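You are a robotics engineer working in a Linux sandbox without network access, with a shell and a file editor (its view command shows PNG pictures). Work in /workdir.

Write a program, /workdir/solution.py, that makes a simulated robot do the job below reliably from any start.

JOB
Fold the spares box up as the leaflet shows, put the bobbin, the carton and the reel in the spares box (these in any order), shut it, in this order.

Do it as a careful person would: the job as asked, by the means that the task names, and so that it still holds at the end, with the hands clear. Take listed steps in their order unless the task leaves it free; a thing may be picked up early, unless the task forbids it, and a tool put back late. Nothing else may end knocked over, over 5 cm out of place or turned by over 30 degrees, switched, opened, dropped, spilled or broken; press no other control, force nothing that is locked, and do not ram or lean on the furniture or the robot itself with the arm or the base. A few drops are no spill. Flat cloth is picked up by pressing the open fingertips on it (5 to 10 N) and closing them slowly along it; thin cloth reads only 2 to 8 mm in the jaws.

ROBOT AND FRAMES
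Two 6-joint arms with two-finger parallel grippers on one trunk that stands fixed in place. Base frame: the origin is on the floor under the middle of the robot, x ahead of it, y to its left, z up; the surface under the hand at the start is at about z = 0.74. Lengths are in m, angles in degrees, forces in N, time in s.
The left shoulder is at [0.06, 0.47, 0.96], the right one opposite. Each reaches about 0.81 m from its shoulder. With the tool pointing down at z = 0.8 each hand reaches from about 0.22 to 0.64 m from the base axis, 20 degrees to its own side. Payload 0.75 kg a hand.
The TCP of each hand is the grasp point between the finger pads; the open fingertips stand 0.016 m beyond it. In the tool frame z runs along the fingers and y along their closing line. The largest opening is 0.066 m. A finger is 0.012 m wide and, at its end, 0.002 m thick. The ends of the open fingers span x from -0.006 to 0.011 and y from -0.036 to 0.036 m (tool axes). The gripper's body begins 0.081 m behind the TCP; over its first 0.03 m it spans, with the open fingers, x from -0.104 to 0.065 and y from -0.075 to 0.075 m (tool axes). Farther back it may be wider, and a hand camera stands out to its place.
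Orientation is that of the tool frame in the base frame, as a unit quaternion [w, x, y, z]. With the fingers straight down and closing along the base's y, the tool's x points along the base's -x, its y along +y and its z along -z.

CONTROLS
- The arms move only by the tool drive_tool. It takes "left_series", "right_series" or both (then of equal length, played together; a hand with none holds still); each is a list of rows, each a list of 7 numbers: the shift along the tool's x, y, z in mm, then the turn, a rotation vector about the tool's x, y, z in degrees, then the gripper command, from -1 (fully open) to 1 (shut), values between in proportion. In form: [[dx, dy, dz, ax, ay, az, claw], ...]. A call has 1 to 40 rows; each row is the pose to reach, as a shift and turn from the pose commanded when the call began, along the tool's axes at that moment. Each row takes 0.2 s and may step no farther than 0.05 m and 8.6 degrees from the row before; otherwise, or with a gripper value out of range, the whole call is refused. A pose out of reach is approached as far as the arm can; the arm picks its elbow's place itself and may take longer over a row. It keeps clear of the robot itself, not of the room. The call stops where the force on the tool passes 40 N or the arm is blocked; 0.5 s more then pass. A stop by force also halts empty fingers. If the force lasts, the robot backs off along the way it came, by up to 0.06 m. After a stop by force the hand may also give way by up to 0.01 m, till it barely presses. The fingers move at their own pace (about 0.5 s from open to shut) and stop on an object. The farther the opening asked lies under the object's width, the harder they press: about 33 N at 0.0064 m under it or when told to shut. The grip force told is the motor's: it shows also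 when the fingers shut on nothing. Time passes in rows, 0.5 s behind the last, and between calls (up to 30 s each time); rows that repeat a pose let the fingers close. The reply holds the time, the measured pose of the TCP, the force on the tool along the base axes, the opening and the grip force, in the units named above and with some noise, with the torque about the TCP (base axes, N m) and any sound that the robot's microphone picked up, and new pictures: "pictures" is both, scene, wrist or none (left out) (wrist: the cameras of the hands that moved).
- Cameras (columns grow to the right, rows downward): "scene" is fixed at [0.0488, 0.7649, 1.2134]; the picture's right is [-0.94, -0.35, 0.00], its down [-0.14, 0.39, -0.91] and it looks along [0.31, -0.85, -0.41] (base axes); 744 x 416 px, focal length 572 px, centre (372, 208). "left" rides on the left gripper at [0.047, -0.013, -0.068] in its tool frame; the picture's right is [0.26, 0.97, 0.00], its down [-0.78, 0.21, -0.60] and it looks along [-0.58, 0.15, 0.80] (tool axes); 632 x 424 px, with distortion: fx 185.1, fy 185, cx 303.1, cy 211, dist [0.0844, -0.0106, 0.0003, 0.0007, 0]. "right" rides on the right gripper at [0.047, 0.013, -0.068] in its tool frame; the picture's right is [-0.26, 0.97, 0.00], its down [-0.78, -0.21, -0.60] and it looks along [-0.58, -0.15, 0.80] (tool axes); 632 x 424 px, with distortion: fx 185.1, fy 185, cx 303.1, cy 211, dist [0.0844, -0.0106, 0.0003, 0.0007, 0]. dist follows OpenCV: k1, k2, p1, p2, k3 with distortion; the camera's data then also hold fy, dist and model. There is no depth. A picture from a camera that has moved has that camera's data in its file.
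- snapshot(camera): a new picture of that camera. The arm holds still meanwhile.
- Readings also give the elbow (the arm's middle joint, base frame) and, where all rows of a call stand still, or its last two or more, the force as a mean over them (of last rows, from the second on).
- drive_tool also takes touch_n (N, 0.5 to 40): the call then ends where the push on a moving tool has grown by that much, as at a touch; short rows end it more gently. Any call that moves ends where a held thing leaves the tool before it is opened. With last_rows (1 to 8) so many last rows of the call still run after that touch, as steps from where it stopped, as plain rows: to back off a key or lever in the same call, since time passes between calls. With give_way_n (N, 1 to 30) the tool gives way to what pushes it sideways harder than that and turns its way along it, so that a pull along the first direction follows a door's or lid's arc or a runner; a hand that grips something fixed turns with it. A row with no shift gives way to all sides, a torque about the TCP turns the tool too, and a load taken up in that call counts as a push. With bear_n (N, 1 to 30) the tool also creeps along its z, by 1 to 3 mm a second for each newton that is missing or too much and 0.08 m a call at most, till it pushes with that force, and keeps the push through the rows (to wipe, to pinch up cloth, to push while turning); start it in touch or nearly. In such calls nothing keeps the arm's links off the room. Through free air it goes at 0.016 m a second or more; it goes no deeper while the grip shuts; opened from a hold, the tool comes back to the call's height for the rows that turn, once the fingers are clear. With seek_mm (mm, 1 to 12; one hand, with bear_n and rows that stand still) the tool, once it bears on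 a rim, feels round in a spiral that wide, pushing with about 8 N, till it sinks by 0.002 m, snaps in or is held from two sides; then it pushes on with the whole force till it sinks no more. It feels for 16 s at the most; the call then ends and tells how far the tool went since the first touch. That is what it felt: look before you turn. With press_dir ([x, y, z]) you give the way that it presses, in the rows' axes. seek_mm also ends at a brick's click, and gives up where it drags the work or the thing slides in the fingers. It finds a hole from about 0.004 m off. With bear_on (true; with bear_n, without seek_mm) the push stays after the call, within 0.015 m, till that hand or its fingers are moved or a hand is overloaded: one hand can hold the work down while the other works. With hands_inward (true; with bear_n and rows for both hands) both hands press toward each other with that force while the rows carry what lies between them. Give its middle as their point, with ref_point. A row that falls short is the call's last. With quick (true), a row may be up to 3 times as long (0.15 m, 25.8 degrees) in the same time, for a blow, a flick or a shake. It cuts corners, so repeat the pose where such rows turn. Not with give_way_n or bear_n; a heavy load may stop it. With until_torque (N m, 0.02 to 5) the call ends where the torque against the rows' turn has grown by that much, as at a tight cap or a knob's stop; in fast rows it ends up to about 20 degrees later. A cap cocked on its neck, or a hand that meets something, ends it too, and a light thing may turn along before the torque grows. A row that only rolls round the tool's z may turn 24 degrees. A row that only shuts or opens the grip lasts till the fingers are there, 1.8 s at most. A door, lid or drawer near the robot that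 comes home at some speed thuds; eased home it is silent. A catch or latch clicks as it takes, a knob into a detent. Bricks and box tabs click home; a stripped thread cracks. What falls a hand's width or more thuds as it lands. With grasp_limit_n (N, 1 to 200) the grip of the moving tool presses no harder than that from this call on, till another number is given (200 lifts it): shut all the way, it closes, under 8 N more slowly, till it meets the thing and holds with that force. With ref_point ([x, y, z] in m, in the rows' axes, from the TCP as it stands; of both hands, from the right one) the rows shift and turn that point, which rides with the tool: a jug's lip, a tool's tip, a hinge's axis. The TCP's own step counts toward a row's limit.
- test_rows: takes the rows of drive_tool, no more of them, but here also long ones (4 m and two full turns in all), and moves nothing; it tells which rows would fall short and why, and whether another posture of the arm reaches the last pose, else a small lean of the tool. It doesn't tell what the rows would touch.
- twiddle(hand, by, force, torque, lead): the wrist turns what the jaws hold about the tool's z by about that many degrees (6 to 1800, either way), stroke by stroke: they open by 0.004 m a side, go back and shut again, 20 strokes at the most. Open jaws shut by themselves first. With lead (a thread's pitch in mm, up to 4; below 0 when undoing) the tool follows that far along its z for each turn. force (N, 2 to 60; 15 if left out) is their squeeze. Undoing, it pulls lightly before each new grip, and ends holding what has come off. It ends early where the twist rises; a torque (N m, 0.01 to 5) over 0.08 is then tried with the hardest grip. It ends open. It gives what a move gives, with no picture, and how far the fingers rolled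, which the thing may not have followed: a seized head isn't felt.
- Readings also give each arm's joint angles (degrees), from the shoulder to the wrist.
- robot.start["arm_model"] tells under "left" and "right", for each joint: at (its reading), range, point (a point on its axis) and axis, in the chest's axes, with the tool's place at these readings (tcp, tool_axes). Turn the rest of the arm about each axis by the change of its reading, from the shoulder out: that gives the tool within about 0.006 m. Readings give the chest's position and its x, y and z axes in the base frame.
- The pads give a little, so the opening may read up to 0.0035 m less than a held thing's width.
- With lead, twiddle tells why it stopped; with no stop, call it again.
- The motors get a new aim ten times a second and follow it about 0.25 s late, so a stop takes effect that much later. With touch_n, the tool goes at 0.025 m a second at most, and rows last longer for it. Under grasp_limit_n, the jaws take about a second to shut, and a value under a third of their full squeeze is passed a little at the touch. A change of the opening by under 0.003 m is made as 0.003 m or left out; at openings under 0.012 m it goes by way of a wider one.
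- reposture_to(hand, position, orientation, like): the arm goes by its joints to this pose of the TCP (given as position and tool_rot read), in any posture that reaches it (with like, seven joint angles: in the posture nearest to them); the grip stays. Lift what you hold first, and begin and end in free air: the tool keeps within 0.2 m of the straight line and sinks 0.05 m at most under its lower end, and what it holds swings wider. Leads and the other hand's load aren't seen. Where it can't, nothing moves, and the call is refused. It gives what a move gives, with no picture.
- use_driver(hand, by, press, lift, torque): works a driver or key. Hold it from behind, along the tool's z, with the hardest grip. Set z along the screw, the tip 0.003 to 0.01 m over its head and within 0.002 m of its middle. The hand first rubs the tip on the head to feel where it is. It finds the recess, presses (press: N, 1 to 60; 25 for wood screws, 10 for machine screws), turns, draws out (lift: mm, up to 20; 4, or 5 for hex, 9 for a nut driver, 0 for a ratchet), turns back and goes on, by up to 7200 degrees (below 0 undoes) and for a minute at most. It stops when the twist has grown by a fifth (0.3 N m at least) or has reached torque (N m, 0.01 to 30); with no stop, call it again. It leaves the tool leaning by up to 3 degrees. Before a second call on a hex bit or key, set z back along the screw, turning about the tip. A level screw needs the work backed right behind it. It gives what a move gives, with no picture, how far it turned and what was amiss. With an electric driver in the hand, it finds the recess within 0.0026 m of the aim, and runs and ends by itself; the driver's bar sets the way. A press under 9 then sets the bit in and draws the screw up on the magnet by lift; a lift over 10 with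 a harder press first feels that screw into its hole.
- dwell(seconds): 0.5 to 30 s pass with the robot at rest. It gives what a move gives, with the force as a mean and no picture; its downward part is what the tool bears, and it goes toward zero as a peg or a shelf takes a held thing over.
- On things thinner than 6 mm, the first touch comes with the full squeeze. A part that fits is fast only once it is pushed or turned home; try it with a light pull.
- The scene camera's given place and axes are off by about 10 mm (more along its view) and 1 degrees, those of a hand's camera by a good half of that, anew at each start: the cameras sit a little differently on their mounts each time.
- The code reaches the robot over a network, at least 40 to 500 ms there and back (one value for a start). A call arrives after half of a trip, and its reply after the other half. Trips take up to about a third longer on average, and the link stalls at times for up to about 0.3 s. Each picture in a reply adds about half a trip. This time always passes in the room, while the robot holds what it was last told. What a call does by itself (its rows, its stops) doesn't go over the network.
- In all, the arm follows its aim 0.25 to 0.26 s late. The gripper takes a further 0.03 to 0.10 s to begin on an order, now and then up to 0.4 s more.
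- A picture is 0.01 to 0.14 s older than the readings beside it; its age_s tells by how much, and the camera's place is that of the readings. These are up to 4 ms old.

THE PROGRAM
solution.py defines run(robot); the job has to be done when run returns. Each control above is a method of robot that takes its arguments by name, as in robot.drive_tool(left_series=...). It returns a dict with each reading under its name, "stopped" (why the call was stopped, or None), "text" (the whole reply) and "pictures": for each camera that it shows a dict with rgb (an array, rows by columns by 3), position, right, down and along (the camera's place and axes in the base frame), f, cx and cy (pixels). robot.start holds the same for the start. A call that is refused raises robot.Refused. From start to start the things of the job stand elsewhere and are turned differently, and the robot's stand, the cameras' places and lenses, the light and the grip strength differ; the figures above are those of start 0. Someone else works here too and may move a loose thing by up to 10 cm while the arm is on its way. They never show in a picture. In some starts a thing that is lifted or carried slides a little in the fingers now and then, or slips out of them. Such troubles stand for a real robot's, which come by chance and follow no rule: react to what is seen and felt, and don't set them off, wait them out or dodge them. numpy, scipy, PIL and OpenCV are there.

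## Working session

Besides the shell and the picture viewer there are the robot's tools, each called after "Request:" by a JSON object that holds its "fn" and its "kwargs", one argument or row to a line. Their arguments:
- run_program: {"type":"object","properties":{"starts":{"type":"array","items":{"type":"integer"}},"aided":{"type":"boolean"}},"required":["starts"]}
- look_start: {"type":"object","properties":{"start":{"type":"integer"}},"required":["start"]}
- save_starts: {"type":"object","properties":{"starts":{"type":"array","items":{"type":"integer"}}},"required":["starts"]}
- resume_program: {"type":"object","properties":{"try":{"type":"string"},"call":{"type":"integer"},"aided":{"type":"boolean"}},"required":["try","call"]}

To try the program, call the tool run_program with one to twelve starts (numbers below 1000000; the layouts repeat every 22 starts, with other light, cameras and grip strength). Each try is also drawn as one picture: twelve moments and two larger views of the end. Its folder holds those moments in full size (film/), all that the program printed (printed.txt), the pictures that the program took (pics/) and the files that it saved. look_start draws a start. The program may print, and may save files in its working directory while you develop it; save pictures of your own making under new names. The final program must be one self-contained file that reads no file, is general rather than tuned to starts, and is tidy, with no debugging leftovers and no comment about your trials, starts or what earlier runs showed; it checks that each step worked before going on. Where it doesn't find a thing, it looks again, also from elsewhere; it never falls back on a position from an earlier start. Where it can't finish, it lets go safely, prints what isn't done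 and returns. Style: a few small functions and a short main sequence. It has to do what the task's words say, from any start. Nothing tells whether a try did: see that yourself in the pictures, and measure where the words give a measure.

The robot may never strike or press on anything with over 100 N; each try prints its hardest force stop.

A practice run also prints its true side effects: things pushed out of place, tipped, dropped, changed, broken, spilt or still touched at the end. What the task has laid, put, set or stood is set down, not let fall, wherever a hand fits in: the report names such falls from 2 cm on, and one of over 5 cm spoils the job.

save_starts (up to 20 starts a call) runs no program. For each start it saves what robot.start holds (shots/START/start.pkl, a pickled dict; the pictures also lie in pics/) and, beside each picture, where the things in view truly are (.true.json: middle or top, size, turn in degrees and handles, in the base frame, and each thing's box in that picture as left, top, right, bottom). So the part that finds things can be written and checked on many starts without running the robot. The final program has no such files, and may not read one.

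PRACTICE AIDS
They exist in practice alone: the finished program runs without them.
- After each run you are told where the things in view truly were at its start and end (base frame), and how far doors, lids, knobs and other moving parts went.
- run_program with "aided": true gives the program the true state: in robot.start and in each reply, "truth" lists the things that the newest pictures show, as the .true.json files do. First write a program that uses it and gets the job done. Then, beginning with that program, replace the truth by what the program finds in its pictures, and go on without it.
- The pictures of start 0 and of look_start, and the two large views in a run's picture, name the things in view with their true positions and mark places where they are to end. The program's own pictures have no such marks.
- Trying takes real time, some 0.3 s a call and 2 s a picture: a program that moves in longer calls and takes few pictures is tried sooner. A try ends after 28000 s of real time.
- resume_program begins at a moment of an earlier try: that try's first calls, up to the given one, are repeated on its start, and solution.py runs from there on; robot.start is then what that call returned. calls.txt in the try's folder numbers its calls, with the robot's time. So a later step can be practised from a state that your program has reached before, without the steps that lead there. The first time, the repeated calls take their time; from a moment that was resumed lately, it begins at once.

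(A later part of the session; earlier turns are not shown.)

Request:
{"fn": "run_program", "kwargs": {
  "starts": [20,0,12,9],
  "aided": true
}}

```text
start 20: the program ran to its end; ended at 426 s after 240 calls; force stops 2, the hardest at 40 N; side effects: none; picture: runs/039_start20/film.png
truly, at the start (base frame, m): spares box middle [0.359, 0.026, 0.741], turned -101.0 degrees; bobbin middle [0.453, 0.191, 0.749], turned -82.0 degrees; spares box inside top [0.361, 0.025, 0.743], turned -101.0 degrees; carton middle [0.53, 0.168, 0.748], turned 8.0 degrees; reel middle [0.463, -0.172, 0.749], turned -161.0 degrees; spares box left side middle [0.378, 0.123, 0.741], turned to -0.0 degrees (shut 90.0, open 0.0); spares box left front ear middle [0.288, 0.14, 0.741], turned to -0.0 degrees (shut 90.0, open 0.0); spares box left back ear middle [0.465, 0.106, 0.741], turned to 0.0 degrees (shut 90.0, open 0.0); spares box right side middle [0.341, -0.072, 0.741], turned to -0.0 degrees (shut 90.0, open 0.0); spares box front wall middle [0.272, 0.042, 0.741], turned to -0.0 degrees (shut 90.0, open 0.0); spares box right back ear middle [0.428, -0.088, 0.741], turned to 0.0 degrees (shut 90.0, open 0.0); spares box back wall middle [0.447, 0.009, 0.741], turned to -0.0 degrees (shut 90.0, open 0.0); spares box right front ear middle [0.251, -0.055, 0.741], turned to -0.0 degrees (shut 90.0, open 0.0); spares box wall top middle [0.246, 0.047, 0.741], turned to -0.0 degrees (shut 90.0, open 0.0); spares box left lid wing middle [0.549, 0.08, 0.741], turned to 0.0 degrees (shut 90.0, open 0.0); spares box inner wall middle [0.221, 0.052, 0.741], turned to 0.0 degrees (shut 90.0, open 0.0)
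truly, at the end (base frame, m): spares box middle [0.257, -0.018, 0.742], turned -93.0 degrees; bobbin middle [0.453, 0.191, 0.749], turned -82.0 degrees; spares box inside top [0.259, -0.018, 0.743], turned -93.0 degrees; carton middle [0.53, 0.168, 0.748], turned 8.0 degrees; reel middle [0.463, -0.172, 0.749], turned -161.0 degrees; spares box left side middle [0.261, 0.062, 0.764], turned to 81.1 degrees (shut 90.0, open 0.0); spares box right side middle [0.253, -0.098, 0.764], turned to 80.2 degrees (shut 90.0, open 0.0); spares box left back ear middle [0.323, 0.034, 0.768], turned to 89.7 degrees (shut 90.0, open 0.0); spares box left front ear middle [0.193, 0.037, 0.768], turned to 83.5 degrees (shut 90.0, open 0.0); spares box right back ear middle [0.317, -0.076, 0.768], turned to 91.5 degrees (shut 90.0, open 0.0); spares box right front ear middle [0.188, -0.067, 0.768], turned to 83.9 degrees (shut 90.0, open 0.0); spares box back wall middle [0.346, -0.022, 0.742], turned to -0.1 degrees (shut 90.0, open 0.0); spares box front wall middle [0.168, -0.014, 0.742], turned to 0.4 degrees (shut 90.0, open 0.0); spares box left lid wing middle [0.436, 0.047, 0.758], turned to 84.5 degrees (shut 90.0, open 0.0); spares box right lid wing middle [0.429, -0.115, 0.742], turned to 0.8 degrees (shut 90.0, open 0.0); spares box lid middle [0.43, -0.026, 0.741], turned to 0.1 degrees (shut 90.0, open 0.0)
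truly, parts that move: spares box left side turns from 90 (shut) to 0 (open) degrees: -0 at the start, -0 to 136.2 on the way, 81.1 at the end; spares box left front ear turns from 90 (shut) to 0 (open) degrees: -0 at the start, -3.6 to 152.9 on the way, 83.5 at the end; spares box left back ear turns from 90 (shut) to 0 (open) degrees: 0 at the start, -3.6 to 151.5 on the way, 89.7 at the end; spares box right side turns from 90 (shut) to 0 (open) degrees: -0 at the start, -0 to 134.9 on the way, 80.2 at the end; spares box front wall turns from 90 (shut) to 0 (open) degrees: -0 at the start, -0 to 0.7 on the way, 0.4 at the end; spares box right back ear turns from 90 (shut) to 0 (open) degrees: 0 at the start, -1.4 to 154.3 on the way, 91.5 at the end; spares box back wall turns from 90 (shut) to 0 (open) degrees: -0 at the start, -1.5 to 0.5 on the way, -0.1 at the end; spares box right front ear turns from 90 (shut) to 0 (open) degrees: -0 at the start, -1.4 to 154.4 on the way, 83.9 at the end
Went wrong: fold_side 1: stopped in row 8 (left hand): the force on the tool passed its limit at 40 N (the readings are from after the stop); the commanded pose is now the measured one
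Went wrong: fold_side 1: stopped in row 8 (left hand): the force on the tool passed its limit at 40 N (the readings are from after the stop); the commanded pose is now the measured one
Went wrong: fold_side -1: the right side stands at 6 degrees
Went wrong: fold_wing 1: the left wing stands at 6 degrees
Went wrong: fold_wing 1: the left wing stands at 6 degrees
Went wrong: fold_wing 1: the left wing stands at 1 degrees
Went wrong: fold_wing 1: the left wing stands at 82 degrees
Not done: fold_wing 1: the left wing stands at 82 degrees

start 0: the program ran to its end; ended at 157 s after 135 calls; force stops 0; side effects: none; picture: runs/039_start0/film.png
truly, at the start (base frame, m): spares box middle [0.295, 0.066, 0.741], turned -120.0 degrees; bobbin middle [0.475, 0.286, 0.749], turned 149.0 degrees; spares box inside top [0.297, 0.065, 0.743], turned -120.0 degrees; carton middle [0.437, 0.208, 0.748], turned -83.0 degrees; reel middle [0.265, -0.218, 0.749], turned 119.0 degrees; spares box right lid wing middle [0.404, -0.099, 0.741], turned to 0.0 degrees (shut 90.0, open 0.0); spares box right back ear middle [0.323, -0.064, 0.741], turned to 0.0 degrees (shut 90.0, open 0.0); spares box lid middle [0.446, -0.02, 0.741], turned to -0.0 degrees (shut 90.0, open 0.0); spares box lid flap middle [0.515, -0.06, 0.741], turned to 0.0 degrees (shut 90.0, open 0.0); spares box back wall middle [0.373, 0.022, 0.741], turned to -0.0 degrees (shut 90.0, open 0.0); spares box left side middle [0.345, 0.152, 0.741], turned to -0.0 degrees (shut 90.0, open 0.0); spares box left front ear middle [0.265, 0.197, 0.741], turned to -0.0 degrees (shut 90.0, open 0.0); spares box right side middle [0.246, -0.02, 0.741], turned to -0.0 degrees (shut 90.0, open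 0.0); spares box left lid wing middle [0.492, 0.055, 0.741], turned to 0.0 degrees (shut 90.0, open 0.0); spares box left back ear middle [0.421, 0.108, 0.741], turned to 0.0 degrees (shut 90.0, open 0.0); spares box front wall middle [0.218, 0.11, 0.741], turned to -0.0 degrees (shut 90.0, open 0.0)
truly, at the end (base frame, m): spares box middle [0.31, 0.026, 0.741], turned -94.0 degrees; bobbin middle [0.475, 0.286, 0.749], turned 149.0 degrees; spares box inside top [0.312, 0.026, 0.743], turned -94.0 degrees; carton middle [0.437, 0.208, 0.748], turned -83.0 degrees; reel middle [0.265, -0.218, 0.749], turned 119.0 degrees; spares box left side middle [0.317, 0.125, 0.742], turned to 0.1 degrees (shut 90.0, open 0.0); spares box right side middle [0.303, -0.073, 0.742], turned to 0.1 degrees (shut 90.0, open 0.0); spares box right back ear middle [0.392, -0.079, 0.742], turned to 0.1 degrees (shut 90.0, open 0.0); spares box left back ear middle [0.406, 0.119, 0.742], turned to 0.1 degrees (shut 90.0, open 0.0); spares box left front ear middle [0.226, 0.132, 0.742], turned to 0.0 degrees (shut 90.0, open 0.0); spares box right front ear middle [0.212, -0.066, 0.742], turned to -0.0 degrees (shut 90.0, open 0.0); spares box back wall middle [0.399, 0.02, 0.741], turned to 0.0 degrees (shut 90.0, open 0.0); spares box right lid wing middle [0.48, -0.075, 0.742], turned to 0.0 degrees (shut 90.0, open 0.0); spares box front wall middle [0.221, 0.033, 0.742], turned to 0.2 degrees (shut 90.0, open 0.0); spares box left lid wing middle [0.492, 0.102, 0.742], turned to 0.0 degrees (shut 90.0, open 0.0); spares box lid middle [0.483, 0.014, 0.741], turned to 0.0 degrees (shut 90.0, open 0.0)
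truly, parts that move: spares box right lid wing turns from 90 (shut) to 0 (open) degrees: 0 at the start, 0 to 0 on the way, 0 at the end; spares box right back ear turns from 90 (shut) to 0 (open) degrees: 0 at the start, 0 to 0.1 on the way, 0.1 at the end; spares box lid turns from 90 (shut) to 0 (open) degrees: -0 at the start, -0.1 to -0 on the way, 0 at the end; spares box lid flap turns from 90 (shut) to 0 (open) degrees: 0 at the start, 0 to 0 on the way, 0 at the end; spares box back wall turns from 90 (shut) to 0 (open) degrees: -0 at the start, -0 to 0.1 on the way, 0 at the end; spares box left side turns from 90 (shut) to 0 (open) degrees: -0 at the start, -0 to 0.1 on the way, 0.1 at the end; spares box left front ear turns from 90 (shut) to 0 (open) degrees: -0 at the start, -0 to -0 on the way, 0 at the end; spares box right side turns from 90 (shut) to 0 (open) degrees: -0 at the start, -0 to 0.1 on the way, 0.1 at the end
Went wrong: slide_out: the blank does not follow the fingers
Went wrong: slide_out: the blank does not follow the fingers
Went wrong: slide_out: the blank does not follow the fingers
Went wrong: slide_out: the blank does not follow the fingers
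Not done: slide_out: the blank does not follow the fingers

start 12: the program ran to its end; ended at 616 s after 342 calls; force stops 2, the hardest at 40 N; side effects: none; picture: runs/039_start12/film.png
truly, at the start (base frame, m): spares box middle [0.367, 0.123, 0.741], turned -84.0 degrees; bobbin middle [0.352, 0.305, 0.749], turned 37.0 degrees; spares box inside top [0.368, 0.123, 0.743], turned -84.0 degrees; carton middle [0.421, 0.305, 0.748], turned -142.0 degrees; reel middle [0.425, -0.117, 0.749], turned -97.0 degrees; spares box right front ear middle [0.285, 0.015, 0.741], turned to -0.0 degrees (shut 90.0, open 0.0); spares box right side middle [0.376, 0.024, 0.741], turned to -0.0 degrees (shut 90.0, open 0.0); spares box front wall middle [0.278, 0.114, 0.741], turned to -0.0 degrees (shut 90.0, open 0.0); spares box wall top middle [0.252, 0.111, 0.741], turned to -0.0 degrees (shut 90.0, open 0.0); spares box inner wall middle [0.227, 0.109, 0.741], turned to -0.0 degrees (shut 90.0, open 0.0); spares box right back ear middle [0.465, 0.033, 0.741], turned to 0.0 degrees (shut 90.0, open 0.0); spares box left side middle [0.357, 0.221, 0.741], turned to -0.0 degrees (shut 90.0, open 0.0); spares box left back ear middle [0.445, 0.23, 0.741], turned to 0.0 degrees (shut 90.0, open 0.0); spares box back wall middle [0.455, 0.132, 0.741], turned to -0.0 degrees (shut 90.0, open 0.0); spares box left front ear middle [0.265, 0.212, 0.741], turned to -0.0 degrees (shut 90.0, open 0.0); spares box left lid wing middle [0.533, 0.228, 0.741], turned to 0.0 degrees (shut 90.0, open 0.0)
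truly, at the end (base frame, m): spares box middle [0.275, 0.03, 0.742], turned -85.0 degrees; bobbin middle [0.352, 0.305, 0.749], turned 37.0 degrees; spares box inside top [0.277, 0.03, 0.743], turned -85.0 degrees; carton middle [0.421, 0.305, 0.748], turned -142.0 degrees; reel middle [0.425, -0.117, 0.749], turned -97.0 degrees; spares box left side middle [0.268, 0.11, 0.764], turned to 80.9 degrees (shut 90.0, open 0.0); spares box right side middle [0.283, -0.05, 0.764], turned to 78.8 degrees (shut 90.0, open 0.0); spares box left back ear middle [0.333, 0.091, 0.768], turned to 90.8 degrees (shut 90.0, open 0.0); spares box right back ear middle [0.343, -0.02, 0.768], turned to 91.9 degrees (shut 90.0, open 0.0); spares box right front ear middle [0.215, -0.029, 0.769], turned to 84.3 degrees (shut 90.0, open 0.0); spares box left front ear middle [0.204, 0.076, 0.768], turned to 83.3 degrees (shut 90.0, open 0.0); spares box back wall middle [0.364, 0.039, 0.742], turned to -0.1 degrees (shut 90.0, open 0.0); spares box left lid wing middle [0.444, 0.115, 0.758], turned to 100.2 degrees (shut 90.0, open 0.0); spares box front wall middle [0.186, 0.022, 0.742], turned to 0.2 degrees (shut 90.0, open 0.0); spares box right lid wing middle [0.459, -0.042, 0.742], turned to 0.2 degrees (shut 90.0, open 0.0); spares box lid middle [0.448, 0.046, 0.741], turned to 0.1 degrees (shut 90.0, open 0.0)
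truly, parts that move: spares box right front ear turns from 90 (shut) to 0 (open) degrees: -0 at the start, -0 to 154.9 on the way, 84.3 at the end; spares box right side turns from 90 (shut) to 0 (open) degrees: -0 at the start, -0 to 132.8 on the way, 78.8 at the end; spares box front wall turns from 90 (shut) to 0 (open) degrees: -0 at the start, -0 to 0.4 on the way, 0.2 at the end; spares box wall top turns from 90 (shut) to 0 (open) degrees: -0 at the start, -0 to -0 on the way, -0 at the end; spares box inner wall turns from 90 (shut) to 0 (open) degrees: -0 at the start, -0 to -0 on the way, -0 at the end; spares box right back ear turns from 90 (shut) to 0 (open) degrees: 0 at the start, 0 to 154.9 on the way, 91.9 at the end; spares box left side turns from 90 (shut) to 0 (open) degrees: -0 at the start, -0 to 136 on the way, 80.9 at the end; spares box left back ear turns from 90 (shut) to 0 (open) degrees: 0 at the start, -3.2 to 153.2 on the way, 90.8 at the end
Went wrong: fold_side 1: stopped in row 8 (left hand): the force on the tool passed its limit at 40 N (the readings are from after the stop); the commanded pose is now the measured one
Went wrong: fold_side 1: the left side stands at 8 degrees
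Went wrong: fold_side 1: stopped in row 8 (left hand): the force on the tool passed its limit at 40 N (the readings are from after the stop); the commanded pose is now the measured one
Went wrong: fold_side -1: the right side stands at 4 degrees
Went wrong: fold_flap: the flap stands at 2 degrees
Went wrong: fold_flap: the flap stands at 2 degrees
Went wrong: fold_flap: the flap stands at 2 degrees
Went wrong: fold_wing 1: the left wing stands at 6 degrees
Went wrong: fold_wing -1: the right wing stands at 7 degrees
Went wrong: fold_wing -1: the right wing stands at 8 degrees
Went wrong: fold_wing -1: the right wing stands at 8 degrees
Went wrong: fold_wing -1: the right wing stands at 7 degrees
Not done: fold_wing -1: the right wing stands at 7 degrees

start 9: the program ran to its end; ended at 170 s after 104 calls; force stops 4, the hardest at 52 N; side effects: none; picture: runs/039_start9/film.png
truly, at the start (base frame, m): spares box middle [0.32, -0.061, 0.741], turned -105.0 degrees; bobbin middle [0.414, 0.096, 0.749], turned -72.0 degrees; spares box inside top [0.322, -0.062, 0.743], turned -105.0 degrees; carton middle [0.553, 0.052, 0.748], turned -173.0 degrees; reel middle [0.284, -0.242, 0.749], turned 171.0 degrees; spares box left side middle [0.346, 0.034, 0.741], turned to -0.0 degrees (shut 90.0, open 0.0); spares box right back ear middle [0.38, -0.18, 0.741], turned to 0.0 degrees (shut 90.0, open 0.0); spares box left front ear middle [0.257, 0.058, 0.741], turned to -0.0 degrees (shut 90.0, open 0.0); spares box left back ear middle [0.432, 0.011, 0.741], turned to 0.0 degrees (shut 90.0, open 0.0); spares box right side middle [0.294, -0.157, 0.741], turned to -0.0 degrees (shut 90.0, open 0.0); spares box right lid wing middle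 [0.467, -0.193, 0.741], turned to 0.0 degrees (shut 90.0, open 0.0); spares box back wall middle [0.406, -0.085, 0.741], turned to -0.0 degrees (shut 90.0, open 0.0); spares box front wall middle [0.234, -0.038, 0.741], turned to -0.0 degrees (shut 90.0, open 0.0); spares box wall top middle [0.209, -0.031, 0.741], turned to -0.0 degrees (shut 90.0, open 0.0); spares box lid middle [0.487, -0.107, 0.741], turned to -0.0 degrees (shut 90.0, open 0.0); spares box right front ear middle [0.206, -0.133, 0.741], turned to -0.0 degrees (shut 90.0, open 0.0)
truly, at the end (base frame, m): spares box middle [0.315, -0.051, 0.741], turned -103.0 degrees; bobbin middle [0.414, 0.096, 0.749], turned -72.0 degrees; spares box inside top [0.317, -0.051, 0.743], turned -103.0 degrees; carton middle [0.553, 0.052, 0.748], turned -173.0 degrees; reel middle [0.284, -0.242, 0.749], turned 171.0 degrees; spares box left side middle [0.333, 0.028, 0.764], turned to 79.2 degrees (shut 90.0, open 0.0); spares box left front ear middle [0.244, 0.048, 0.764], turned to -0.2 degrees (shut 90.0, open 0.0); spares box right side middle [0.293, -0.148, 0.742], turned to 0.2 degrees (shut 90.0, open 0.0); spares box left back ear middle [0.42, 0.008, 0.764], turned to -0.1 degrees (shut 90.0, open 0.0); spares box front wall middle [0.228, -0.031, 0.742], turned to 0.2 degrees (shut 90.0, open 0.0); spares box right front ear middle [0.204, -0.127, 0.742], turned to -0.0 degrees (shut 90.0, open 0.0); spares box back wall middle [0.402, -0.071, 0.741], turned to 0.0 degrees (shut 90.0, open 0.0); spares box wall top middle [0.203, -0.025, 0.742], turned to -0.0 degrees (shut 90.0, open 0.0); spares box right back ear middle [0.38, -0.167, 0.742], turned to 0.2 degrees (shut 90.0, open 0.0); spares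 box inner wall middle [0.178, -0.019, 0.742], turned to -0.0 degrees (shut 90.0, open 0.0); spares box left lid wing middle [0.507, -0.004, 0.742], turned to 0.0 degrees (shut 90.0, open 0.0)
truly, parts that move: spares box left side turns from 90 (shut) to 0 (open) degrees: -0 at the start, -0 to 133.8 on the way, 79.2 at the end; spares box right back ear turns from 90 (shut) to 0 (open) degrees: 0 at the start, 0 to 0.2 on the way, 0.2 at the end; spares box left front ear turns from 90 (shut) to 0 (open) degrees: -0 at the start, -0.2 to -0 on the way, -0.2 at the end; spares box left back ear turns from 90 (shut) to 0 (open) degrees: 0 at the start, -0.1 to 0.1 on the way, -0.1 at the end; spares box right side turns from 90 (shut) to 0 (open) degrees: -0 at the start, -0 to 0.2 on the way, 0.2 at the end; spares box right lid wing turns from 90 (shut) to 0 (open) degrees: 0 at the start, 0 to 0 on the way, 0 at the end; spares box back wall turns from 90 (shut) to 0 (open) degrees: -0 at the start, -0 to 0.1 on the way, 0 at the end; spares box front wall turns from 90 (shut) to 0 (open) degrees: -0 at the start, -0 to 0.2 on the way, 0.2 at the end
Went wrong: fold_side 1: the left side stands at 5 degrees
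Went wrong: fold_side -1: stopped in row 8 (right hand): the force on the tool passed its limit at 41 N (the readings are from after the stop); the commanded pose is now the measured one
Went wrong: fold_side -1: stopped in row 6 (right hand): the force on the tool passed its limit at 40 N (the readings are from after the stop); the commanded pose is now the measured one
Went wrong: fold_side -1: stopped in row 8 (right hand): the force on the tool passed its limit at 46 N (the readings are from after the stop); the commanded pose is now the measured one
Went wrong: fold_side -1: stopped in row 8 (right hand): the force on the tool passed its limit at 52 N (the readings are from after the stop); the commanded pose is now the measured one
Not done: fold_side -1: stopped in row 8 (right hand): the force on the tool passed its limit at 52 N (the readings are from after the stop); the commanded pose is now the measured one
```

```bash
cd /workdir; cut -c1-150 runs/039_start20/log.txt | sed -n '1,75p'; echo; cut -c1-150 runs/039_start0/log.txt | sed -n '8,40p'
```

```text
== survey (resume at 0) spot 330 0 0
1 t1 fly<look_from l:e[0 0 -2]F[6 -6 1]w65.9 r:e[-2 2 -1]F[5 6 0]w65.9 box[29 26 -11] bobbin=(453,191,749,-82,0) carton=(530,168,748,8,0) reel=(463,-1
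4 t4 fly<look_from l:e[1 0 0]F[0 -2 2]w65.9 r:e[0 -1 0]F[0 1 2]w65.9 box[19 2 -11]  
7 t7 fly<look_from l:e[1 1 2]F[5 -5 -2]w65.9 r:e[-1 -2 2]F[5 6 -2]w65.9 box[19 2 -11]  
10 t12 fly<look_from l:e[1 -2 1]F[-5 3 1]w65.9 r:e[1 1 1]F[-5 -3 2]w65.9 box[19 2 -11]  
13 t15 fly<look_from l:e[3 -2 5]F[2 -2 -3]w65.9 r:e[1 1 4]F[4 4 -1]w65.9 box[19 2 -11]  
16 t19 fly<look_from l:e[2 1 1]F[-6 4 1]w65.9 r:e[1 1 2]F[-5 -4 0]w65.9 box[19 2 -11]  
gauge [-1.9 -0.6 -0.4] items {'carton': '532 169', 'bobbin': '455 194', 'reel': '472 -172'}
== slide_out (resume at 18) spot 361 26 -10
19 t30 fly<slide_out l:e[2 -3 2]F[-4 3 1]w0.0 r:e[-1 0 -1]F[1 1 3]w0.0  
  see [212] d[0 0 0] err[-0.3 -0.1 -0.1] 
22 t33 slide_out l:e[2 -2 0]F[-3 3 11]w0.0 r:e[-1 -1 -1]F[-3 -8 16]w0.0  
23 t36 slide_out l:e[0 -1 1]F[3 -1 -3]w0.0 r:e[-2 -1 -1]F[1 0 -4]w0.0 box[11 1 -4]  
24 t37 fly<park l:e[-1 0 -1]F[0 0 -4]w0.0 r:e[-1 -1 0]F[0 0 -4]w0.0 box[11 1 -4]  
25 t39 fly<park l:e[-1 2 0]F[5 -4 -3]w65.9 r:e[1 -3 0]F[4 5 -2]w65.9 box[11 1 -4]  
  see [277] d[12 1 -5] err[ 0.2 -0.5 -0.3] 
28 t41 fly<slide_out l:e[1 -1 1]F[-4 3 2]w0.0 r:e[1 -3 3]F[-3 -5 3]w0.0  
  see [133] d[0 0 0] err[ 0.3 -0.7 -0.3] 
31 t44 slide_out l:e[1 -2 0]F[-3 4 10]w0.0 r:e[0 0 -1]F[-4 -8 12]w0.0  
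32 t46 slide_out l:e[2 0 1]F[3 -3 -4]w0.0 r:e[1 1 0]F[-4 -4 2]w0.0 box[5 2 -3]  
33 t48 fly<park l:e[-1 -2 -1]F[-1 2 -3]w0.0 r:e[0 0 2]F[0 0 -3]w0.0 box[5 2 -3]  
34 t49 fly<park l:e[3 0 1]F[5 -4 -2]w65.9 r:e[-3 -3 -1]F[5 5 -2]w65.9 box[5 2 -3]  
  see [272] d[5 1 -3] err[-0.5 -0.5 -0.2] 
== fold_side 1 (resume at 36) spot 315 26 -3
37 t52 fly<pin l:e[1 1 0]F[1 -1 2]w65.9 r:e[0 -4 -2]F[-3 -5 2]w0.0  
  see [152] d[0 0 0] err[-0.3 -0.4 -0.3] 
40 t55 pin<fold_side r:e[-1 -1 -1]F[-3 -8 26]w0.0  
  see [129] d[1 1 0] err[ 0.6 -1.  -0.1] 
42 t57 lift_edge<fold_side l:e[3 5 1]F[1 -1 0]w65.6  stopped in row 8 (left hand): the force on the tool passed its limit at 40 N (the readings are fr
PRINT Went wrong: fold_side 1: stopped in row 8 (left hand): the force on the tool passed its limit at 40 N (the readings are from after the stop); th
43 t59 let_go l:e[-1 2 0]F[4 -3 -5]w65.9  
44 t61 let_go r:e[1 -1 -1]F[3 6 -4]w0.0  
45 t62 fly<park l:e[-1 3 -1]F[-2 0 -3]w65.9 r:e[2 -2 -1]F[-1 -1 -4]w0.0  
46 t64 fly<park l:e[0 1 -1]F[-6 3 0]w65.9 r:e[-1 0 1]F[4 5 -2]w65.6  
  see [274] d[-1 0 0] err[-0.  -0.5 -0.1] 
49 t66 fly<pin l:e[-2 0 -3]F[4 -3 -2]w65.9 r:e[1 -2 1]F[-3 -5 1]w0.0  
  see [219] d[-1 0 0] err[-0.8 -0.2 -0.2] 
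52 t69 pin<fold_side r:e[-1 -1 -1]F[-3 -6 21]w0.0  
  see [134] d[1 1 0] err[ 0.4 -0.8 -0.1] 
54 t72 lift_edge<fold_side l:e[0 7 1]F[2 -2 0]w65.9  stopped in row 8 (left hand): the force on the tool passed its limit at 40 N (the readings are fr
PRINT Went wrong: fold_side 1: stopped in row 8 (left hand): the force on the tool passed its limit at 40 N (the readings are from after the stop); th
55 t74 let_go l:e[-1 1 0]F[4 -2 -4]w65.9  
56 t76 let_go r:e[1 -1 0]F[3 5 -5]w0.0  
57 t77 fly<park l:e[0 2 -1]F[-2 -1 -4]w65.9 r:e[1 0 -1]F[0 0 -3]w0.0  
58 t78 fly<park l:e[0 1 0]F[-5 4 0]w65.9 r:e[-3 2 1]F[4 6 -3]w65.6  
  see [272] d[0 0 0] err[-0.  -0.5 -0.2] 
61 t81 fly<pin l:e[-1 0 -2]F[3 -1 -1]w65.9 r:e[1 2 2]F[-3 -5 2]w0.0  
  see [205] d[0 0 0] err[ 0.1 -0.6 -0. ] 
64 t84 pin<fold_side r:e[-1 1 -1]F[-1 -2 18]w0.0  
  see [132] d[0 0 0] err[ 0.5 -0.7 -0.1] 
66 t86 lift_edge<fold_side l:e[1 -1 1]F[-4 12 6]w65.9  
67 t88 lift_edge<fold_side l:e[-1 0 -1]F[4 -4 -4]w65.9 LS=6 
68 t90 lift_edge<fold_side l:e[-1 2 0]F[0 6 -5]w65.9 LS=57 
69 t92 fold_side l:e[1 3 -2]F[-3 7 4]w65.9 LS=132 
70 t108 wait<fold_side LS=136 LBE=-4 LFE=-4 
71 t109 fold_side l:e[-1 0 -1]F[4 -4 -3]w65.9 LS=81 LBE=-1 LFE=-1 
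72 t111 fly<park l:e[-1 1 -1]F[0 0 -5]w65.9 r:e[0 3 0]F[-1 0 -3]w0.0  
73 t113 fly<park l:e[2 1 1]F[-1 0 -4]w65.9 r:e[0 1 0]F[4 5 -3]w65.9  
  see [288] d[0 0 0] err[-0.3 -0.5 -0.2] LS:81/81
== fold_side -1 (resume at 75) spot 316 28 -3
76 t116 fly<pin l:e[1 0 -2]F[-3 5 2]w0.0 r:e[-1 0 3]F[4 3 -2]w65.9  
  see [230] d[0 0 0] err[-0.2 -0.  -0.2] 
79 t119 pin<fold_side l:e[0 0 0]F[-1 2 23]w0.0  
  see [135] d[0 -1 0] err[ 0.1  0.1 -0.4] 
81 t121 lift_edge<fold_side r:e[-1 1 0]F[-3 -14 6]w65.9  
82 t123 lift_edge<fold_side r:e[0 -2 1]F[3 4 -4]w65.9 RS=6 
83 t125 lift_edge<fold_side r:e[-1 5 6]F[0 -1 -3]w65.9  
84 t127 fold_side r:e[-1 0 0]F[-3 -5 2]w65.9  
85 t142 wait<fold_side  
86 t144 fold_side r:e[1 -1 2]F[3 5 -4]w65.9  
87 t146 fly<park l:e[1 0 -1]F[-2 0 -4]w0.0 r:e[0 -3 0]F[0 0 -4]w65.9  
88 t148 fly<park l:e[-2 4 -2]F[4 -4 -2]w65.6 r:e[2 1 1]F[-1 0 -4]w65.9  
  see [288] d[0 0 0] err[ 0.1 -0.7 -0.2] RS:6/6
PRINT Went wrong: fold_side -1: the right side stands at 6 degrees
91 t150 fly<park l:e[1 2 0]F[-4 3 -1]w65.6 r:e[3 1 2]F[-1 -1 -3]w65.9  

gauge [-1.   1.4  0. ] items {'carton': '438 208', 'bobbin': '475 284', 'reel': '263 -222'}
== slide_out (resume at 18) spot 296 65 -30
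19 t30 fly<slide_out l:e[3 0 1]F[-4 1 3]w0.0 r:e[2 -1 0]F[1 3 2]w0.0  
  see [224] d[0 0 0] err[-0.3  0.2 -0.1] 
22 t32 slide_out l:e[1 1 -1]F[-4 1 12]w0.0 r:e[2 -3 -1]F[2 -9 11]w0.0  
23 t36 slide_out l:e[1 1 0]F[4 -3 -4]w0.0 r:e[1 -1 0]F[-2 -2 2]w0.0 box[1 11 -14]  
24 t37 fly<park l:e[-1 1 -2]F[-1 0 -4]w0.0 r:e[3 1 3]F[2 2 -4]w0.0 box[1 11 -14]  
25 t39 fly<park l:e[0 1 1]F[4 -3 -3]w66.0 r:e[0 -2 2]F[5 4 -3]w65.8 box[1 11 -14]  
  see [244] d[0 11 -14] err[-0.5 -0.1 -0.1] 
28 t41 fly<slide_out l:e[1 0 0]F[-6 3 2]w0.0 r:e[0 1 2]F[-1 -6 1]w0.0  
  see [157] d[0 0 0] err[-0.1  0.2 -0.1] 
31 t44 slide_out l:e[1 -1 -1]F[-5 3 11]w0.0 r:e[0 2 -1]F[-1 -2 8]w0.0  
32 t47 slide_out l:e[1 1 0]F[3 -2 -3]w0.0 r:e[2 0 0]F[-3 -5 2]w0.0 box[4 7 -11]  
33 t48 fly<park l:e[-1 1 -2]F[0 0 -4]w0.0 r:e[4 0 2]F[0 0 -3]w0.0 box[4 7 -11]  
34 t49 fly<park l:e[1 1 1]F[5 -4 -4]w65.8 r:e[1 0 2]F[4 5 -3]w65.8 box[4 7 -11]  
  see [257] d[3 7 -11] err[-0.6  0.5  0. ] 
37 t52 fly<slide_out l:e[1 0 0]F[-5 4 2]w0.0 r:e[1 1 3]F[-1 -5 2]w0.0  
  see [222] d[0 0 0] err[-0.1  0.5 -0.1] 
40 t54 slide_out l:e[1 -1 -1]F[-2 4 13]w0.0 r:e[1 1 -1]F[-3 -4 7]w0.0  
41 t57 slide_out l:e[1 1 0]F[2 -2 -5]w0.0 r:e[2 0 0]F[-2 -3 1]w0.0 box[6 5 -10]  
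42 t58 fly<park l:e[0 1 -2]F[0 2 -4]w0.0 r:e[4 0 2]F[1 1 -3]w0.0 box[6 5 -10]  
43 t60 fly<park l:e[0 1 -1]F[5 -4 -3]w66.0 r:e[0 -1 1]F[3 6 -3]w65.5 box[6 5 -10]  
  see [247] d[5 5 -10] err[-0.8 -0.   0.2] 
PRINT Went wrong: slide_out: the blank does not follow the fingers
46 t62 fly<park l:e[2 1 0]F[-7 2 1]w66.0 r:e[0 0 2]F[5 5 -3]w65.5  
  see [220] d[0 0 0] err[-0.3  0.1  0.2] 
49 t64 fly<slide_out l:e[1 -1 1]F[-4 3 2]w0.0 r:e[1 2 2]F[-2 -6 3]w0.0  
  see [167] d[0 0 0] err[-0.3  0.   0. ] 
52 t67 slide_out l:e[1 -1 -1]F[-6 5 13]w0.0 r:e[0 1 -1]F[-1 -3 9]w0.0  
53 t69 slide_out l:e[2 1 0]F[2 -2 -4]w0.0 r:e[1 0 -1]F[-3 -4 3]w0.0 box[5 4 -9]  
54 t70 fly<park l:e[-1 1 -1]F[-2 1 -3]w0.0 r:e[3 0 2]F[0 1 -4]w0.0 box[5 3 -9]  
55 t72 fly<park l:e[0 2 0]F[4 -4 -2]w66.0 r:e[1 -1 2]F[4 5 -4]w65.5 box[5 3 -9]  
  see [240] d[4 4 -9] err[-0.7  0.4 -0.1] 
```

```bash
cd /workdir && grep -v "fly<\|let_go" runs/039_start20/log.txt | cut -c1-135 | sed -n '/== fold_ears 1/,$p' | grep -v "^  see.*\] $" | head -90
```

```text
== fold_ears 1 (resume at 108) spot 317 28 -3
112 t190 pin<fold_ears r:e[2 -1 0]F[-3 -4 18]w0.0  
114 t193 fold_ears l:e[-2 0 -2]F[-8 8 3]w1.9 box[0 1 0] tilt1 LS=90 
115 t198 fold_ears l:e[4 -1 -1]F[-3 2 2]w2.4 LBE=151 LS=86 
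116 t207 wait<fold_ears box[1 2 0]  
117 t212 fold_ears l:e[1 4 -4]F[-1 1 -3]w30.2 box[1 2 0] LBE=90 LS=81 
  see [146] d[2 3 -1] err[ 1.2  0.4 -0.2] LBE:88/90
120 t217 fold_ears l:e[1 1 -1]F[-3 6 2]w1.9 box[0 2 -1] LS=90 
121 t223 fold_ears l:e[-2 0 0]F[-2 1 -3]w2.4 box[0 2 -1] LFE=153 LS=87 
122 t224 wait<fold_ears box[0 2 -1]  
123 t229 fold_ears l:e[2 4 -2]F[-1 1 -5]w29.7 LFE=84 LS=81 
  see [113] d[1 2 -1] err[ 0.8 -0.4 -0.3] LFE:83/84
  see [255] d[0 0 0] err[ 0.5 -0.5  0. ] LBE:88/90 LFE:83/84
== fold_ears -1 (resume at 128) spot 319 33 -4
132 t241 pin<fold_ears l:e[2 0 0]F[-4 4 21]w0.0  
134 t243 fold_ears r:e[0 0 1]F[-5 -9 2]w1.9 RS=90 
135 t249 fold_ears r:e[1 2 1]F[-5 -4 3]w1.9 RBE=154 
136 t257 wait<fold_ears  
137 t262 fold_ears r:e[3 1 -1]F[0 -1 -3]w29.7 RBE=92 RS=80 
  see [162] d[0 0 0] err[ 0.5 -0.5 -0.2] RBE:88/92
140 t268 fold_ears r:e[0 0 0]F[-2 -8 2]w1.9 RS=90 
141 t273 fold_ears r:e[-1 1 2]F[-2 -3 -2]w1.9 RFE=154 
142 t274 wait<fold_ears  
143 t279 fold_ears r:e[3 0 -1]F[0 -1 -3]w29.7 RFE=84 RS=80 
  see [108] d[0 0 0] err[-0.4 -0.2 -0. ] RFE:83/84
  see [265] d[0 0 0] err[ 0.5 -0.7 -0.2] RBE:88/92 RFE:83/84
== move_box (255, 265, 275) (resume at 148) spot 320 31 -4
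152 t290 grip_walls<move_box l:e[0 0 -2]F[-6 6 1]w1.9 r:e[1 1 0]F[-3 -8 1]w1.9 LS=90 RS=90 
153 t293 carry<move_box l:e[-1 -1 -2]F[-5 6 1]w1.9 r:e[0 0 2]F[4 6 -4]w1.9 box[1 1 0] tilt1  
154 t294 release_walls<move_box l:e[-2 1 -2]F[1 1 -3]w32.1 r:e[0 2 1]F[0 0 -4]w32.1 LS=81 RS=80 
== fold_flap (resume at 157) spot 256 -26 0
161 t304 pin<fold_flap l:e[0 -1 2]F[-7 11 24]w0.0  
163 t307 lift_edge<fold_flap r:e[0 -1 4]F[6 -5 6]w45.6  
164 t309 lift_edge<fold_flap r:e[1 0 1]F[-9 -5 1]w44.8 flap=6 
165 t311 lift_edge<fold_flap r:e[3 1 6]F[13 3 0]w45.6 flap=61 
166 t313 fold_flap r:e[-1 1 -1]F[12 5 -3]w45.4 flap=133 
167 t314 fold_flap r:e[0 -2 0]F[-7 -4 2]w44.8 flap=68 
== fold_wing 1 (resume at 171) spot 258 -29 0
175 t326 pin<fold_wing r:e[0 0 0]F[1 -1 23]w0.0  
177 t328 lift_edge<fold_wing l:e[2 -1 2]F[-4 17 10]w65.9  
178 t330 lift_edge<fold_wing l:e[-2 1 -5]F[6 -4 -5]w65.9  
179 t332 lift_edge<fold_wing l:e[-7 -5 1]F[-3 2 -1]w65.9  
180 t334 fold_wing l:e[0 0 -2]F[-11 13 18]w27.3  
181 t338 wait<fold_wing  
182 t341 fold_wing l:e[-1 3 -6]F[4 -4 -5]w46.7  
  see [208] d[0 -1 0] err[ 0.7 -1.7  0.1] LW:6/0
PRINT Went wrong: fold_wing 1: the left wing stands at 6 degrees
193 t353 pin<fold_wing r:e[-3 1 0]F[-1 -1 24]w0.0  
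195 t355 lift_edge<fold_wing l:e[1 -1 2]F[-7 16 10]w65.9  
196 t357 lift_edge<fold_wing l:e[-3 0 -4]F[5 -4 -4]w65.6  
197 t359 lift_edge<fold_wing l:e[-5 -5 1]F[-3 3 -2]w65.6  
198 t362 fold_wing l:e[0 1 -2]F[-9 11 17]w25.1  
199 t365 wait<fold_wing  
200 t368 fold_wing l:e[-1 3 -6]F[5 -5 -4]w46.7  
  see [209] d[0 0 0] err[ 0.6 -1.5  0.4] LW:6/0
PRINT Went wrong: fold_wing 1: the left wing stands at 6 degrees
211 t380 pin<fold_wing r:e[-3 -1 0]F[-5 -6 23]w0.0  
213 t382 lift_edge<fold_wing l:e[1 0 2]F[-6 16 11]w65.9  
214 t384 lift_edge<fold_wing l:e[-1 1 -4]F[5 -5 -4]w65.6  
215 t386 lift_edge<fold_wing l:e[-3 -4 2]F[-2 2 -1]w65.6  
216 t389 fold_wing l:e[-1 0 -1]F[-9 12 18]w27.3  
217 t392 wait<fold_wing  
218 t395 fold_wing l:e[-2 4 -6]F[6 -5 -4]w47.0  
  see [209] d[1 0 0] err[ 1.3 -1.6  0.2] LW:1/1
PRINT Went wrong: fold_wing 1: the left wing stands at 1 degrees
229 t407 pin<fold_wing r:e[-3 0 0]F[-2 -1 22]w0.0  
231 t409 lift_edge<fold_wing l:e[1 0 2]F[-8 17 9]w65.9  
232 t411 lift_edge<fold_wing l:e[-2 2 -5]F[6 -4 -4]w65.9  
233 t413 lift_edge<fold_wing l:e[4 16 -13]F[-5 20 -1]w66.2 box[2 4 -2] LW=16 
234 t416 fold_wing l:e[-3 -10 2]F[2 -8 8]w26.5 box[0 10 -2] LW=172 
235 t419 wait<fold_wing box[0 10 -2]  
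236 t421 fold_wing l:e[-3 -7 12]F[1 -5 7]w44.8 box[0 10 -2] LW=95 
  see [196] d[0 8 -2] err[ 0.7 -1.7  0.1] LW:82/84
PRINT Went wrong: fold_wing 1: the left wing stands at 82 degrees
PRINT Not done: fold_wing 1: the left wing stands at 82 degrees
```

```bash
cd /workdir && grep -E "lift_edge|PRINT|==|fold_wing [lr]|fold_flap [lr]" runs/039_start12/log.txt | cut -c1-100 | sed -n '/== fold_flap/,$p' | head -50; grep -E "lift_edge|PRINT|==|pin<" runs/039_start9/log.txt | cut -c1-100 | tail -24
```

```text
== fold_flap (resume at 175) spot 278 26 0
179 t356 pin<fold_flap r:e[0 2 0]F[-3 -7 19]w0.0  
181 t359 lift_edge<fold_flap l:e[1 2 5]F[11 2 7]w46.5  
182 t360 lift_edge<fold_flap l:e[0 3 -3]F[-10 6 2]w45.9  
183 t363 lift_edge<fold_flap l:e[-10 -4 -9]F[10 -5 -4]w45.9 box[-1 -3 1]  
184 t365 fold_flap l:e[-8 1 -12]F[7 -5 -3]w45.9 box[-1 -3 1]  
185 t366 fold_flap l:e[0 3 -2]F[-10 5 2]w45.9 box[-1 -3 1]  
PRINT Went wrong: fold_flap: the flap stands at 2 degrees
196 t382 pin<fold_flap r:e[1 1 0]F[-6 -7 20]w0.0  
198 t385 lift_edge<fold_flap l:e[2 2 5]F[12 1 7]w46.5  
199 t387 lift_edge<fold_flap l:e[0 2 -2]F[-10 4 2]w45.9  
200 t389 lift_edge<fold_flap l:e[-10 -3 -9]F[9 -5 -3]w45.9  
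201 t391 fold_flap l:e[-9 1 -13]F[8 -4 -4]w45.9  
202 t392 fold_flap l:e[-1 2 -2]F[-8 6 1]w45.9  
PRINT Went wrong: fold_flap: the flap stands at 2 degrees
213 t408 pin<fold_flap r:e[0 1 0]F[-3 -3 18]w0.0  
215 t411 lift_edge<fold_flap l:e[0 1 5]F[8 2 7]w47.7  
216 t413 lift_edge<fold_flap l:e[1 2 -3]F[-10 5 2]w45.0 box[-1 -3 1]  
217 t415 lift_edge<fold_flap l:e[-10 -3 -9]F[10 -5 -4]w45.0 box[-1 -3 1]  
218 t418 fold_flap l:e[-8 1 -12]F[7 -4 -4]w45.0 box[-1 -3 1]  
219 t419 fold_flap l:e[-1 2 -2]F[-8 4 2]w45.0 box[-1 -3 1]  
PRINT Went wrong: fold_flap: the flap stands at 2 degrees
230 t435 pin<fold_flap r:e[0 2 0]F[-4 -6 21]w0.0  
232 t438 lift_edge<fold_flap l:e[0 1 5]F[9 3 8]w47.4  
233 t440 lift_edge<fold_flap l:e[0 3 -2]F[-9 6 2]w45.9  
234 t442 lift_edge<fold_flap l:e[7 4 3]F[16 -3 -1]w47.1 box[-1 -3 1] flap=41 
235 t444 fold_flap l:e[2 3 -1]F[10 -4 0]w46.5 box[-1 -3 1] flap=116 
236 t446 fold_flap l:e[0 3 -2]F[-8 5 2]w45.9 box[-1 -3 1] flap=59 
== fold_wing 1 (resume at 240) spot 274 26 5
244 t457 pin<fold_wing r:e[-2 0 -1]F[1 -2 23]w0.0  
246 t460 lift_edge<fold_wing l:e[0 0 1]F[-4 15 9]w64.8  
247 t462 lift_edge<fold_wing l:e[-2 3 -4]F[5 -4 -4]w63.9  
248 t464 lift_edge<fold_wing l:e[-4 -4 2]F[1 0 -3]w63.9  
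249 t467 fold_wing l:e[-1 3 -2]F[-7 9 15]w24.6 LW=3 
251 t472 fold_wing l:e[-2 3 -4]F[4 -4 -4]w44.4  
PRINT Went wrong: fold_wing 1: the left wing stands at 6 degrees
262 t486 pin<fold_wing r:e[-1 0 -2]F[0 -3 22]w0.0  
264 t488 lift_edge<fold_wing l:e[-1 -3 2]F[-2 10 7]w66.0 LW=8 
265 t490 lift_edge<fold_wing l:e[-3 3 -4]F[5 -3 -4]w66.0 LW=11 
266 t492 lift_edge<fold_wing l:e[-1 3 -4]F[-2 7 -6]w66.0 LW=52 
267 t495 fold_wing l:e[0 0 2]F[-10 13 21]w27.6 LW=172 
269 t501 fold_wing l:e[-2 3 -4]F[5 -5 -5]w44.4 LW=100 
== fold_wing -1 (resume at 273) spot 273 27 4
277 t512 pin<fold_wing l:e[0 4 0]F[-2 3 25]w0.0  
279 t514 lift_edge<fold_wing r:e[0 1 0]F[-7 -16 6]w66.0  
280 t516 lift_edge<fold_wing r:e[-2 0 -7]F[8 5 -4]w65.7  
281 t518 lift_edge<fold_wing r:e[-5 8 0]F[-3 -2 -2]w65.7  
282 t521 fold_wing r:e[-1 0 -3]F[-5 -6 12]w25.2  
284 t526 fold_wing r:e[-3 -1 -9]F[8 6 -5]w44.4  
PRINT Went wrong: fold_wing -1: the right wing stands at 7 degrees
== fold_side 1 (resume at 27) spot 318 -55 -13
31 t45 pin<fold_side r:e[0 0 0]F[-2 -6 24]w0.0  
33 t48 lift_edge<fold_side l:e[2 -1 1]F[-6 18 7]w66.0  
34 t50 lift_edge<fold_side l:e[-1 0 -2]F[5 -4 -4]w66.0 LS=6 
35 t52 lift_edge<fold_side l:e[-2 -6 3]F[0 0 -3]w66.0  
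PRINT Went wrong: fold_side 1: the left side stands at 5 degrees
49 t83 pin<fold_side r:e[2 1 0]F[0 -4 23]w0.0  
51 t86 lift_edge<fold_side l:e[-4 -10 1]F[-6 5 1]w66.0 LS=13 
52 t87 lift_edge<fold_side l:e[-1 0 -2]F[6 -3 -6]w66.0  
53 t90 lift_edge<fold_side l:e[0 0 -3]F[1 6 -4]w66.0 LS=57 
== fold_side -1 (resume at 60) spot 319 -53 -13
64 t118 pin<fold_side l:e[-2 0 -1]F[0 2 20]w0.0  
66 t121 lift_edge<fold_side r:e[1 -8 1]F[-2 -5 10]w65.1  stopped in row 8 (right hand): the force on
PRINT Went wrong: fold_side -1: stopped in row 8 (right hand): the force on the tool passed its limi
76 t134 pin<fold_side l:e[-2 1 -1]F[-2 2 22]w0.0  
78 t136 lift_edge<fold_side r:e[-2 -10 1]F[2 0 2]w64.5  stopped in row 6 (right hand): the force on 
PRINT Went wrong: fold_side -1: stopped in row 6 (right hand): the force on the tool passed its limi
88 t148 pin<fold_side l:e[-3 1 -1]F[-6 6 22]w0.0  
90 t151 lift_edge<fold_side r:e[0 -9 1]F[0 2 -1]w65.4  stopped in row 8 (right hand): the force on t
PRINT Went wrong: fold_side -1: stopped in row 8 (right hand): the force on the tool passed its limi
100 t164 pin<fold_side l:e[-2 0 -1]F[-5 5 24]w0.0  
102 t166 lift_edge<fold_side r:e[0 -9 1]F[-1 -2 5]w65.1  stopped in row 8 (right hand): the force on
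PRINT Went wrong: fold_side -1: stopped in row 8 (right hand): the force on the tool passed its limi
PRINT Not done: fold_side -1: stopped in row 8 (right hand): the force on the tool passed its limit 
```

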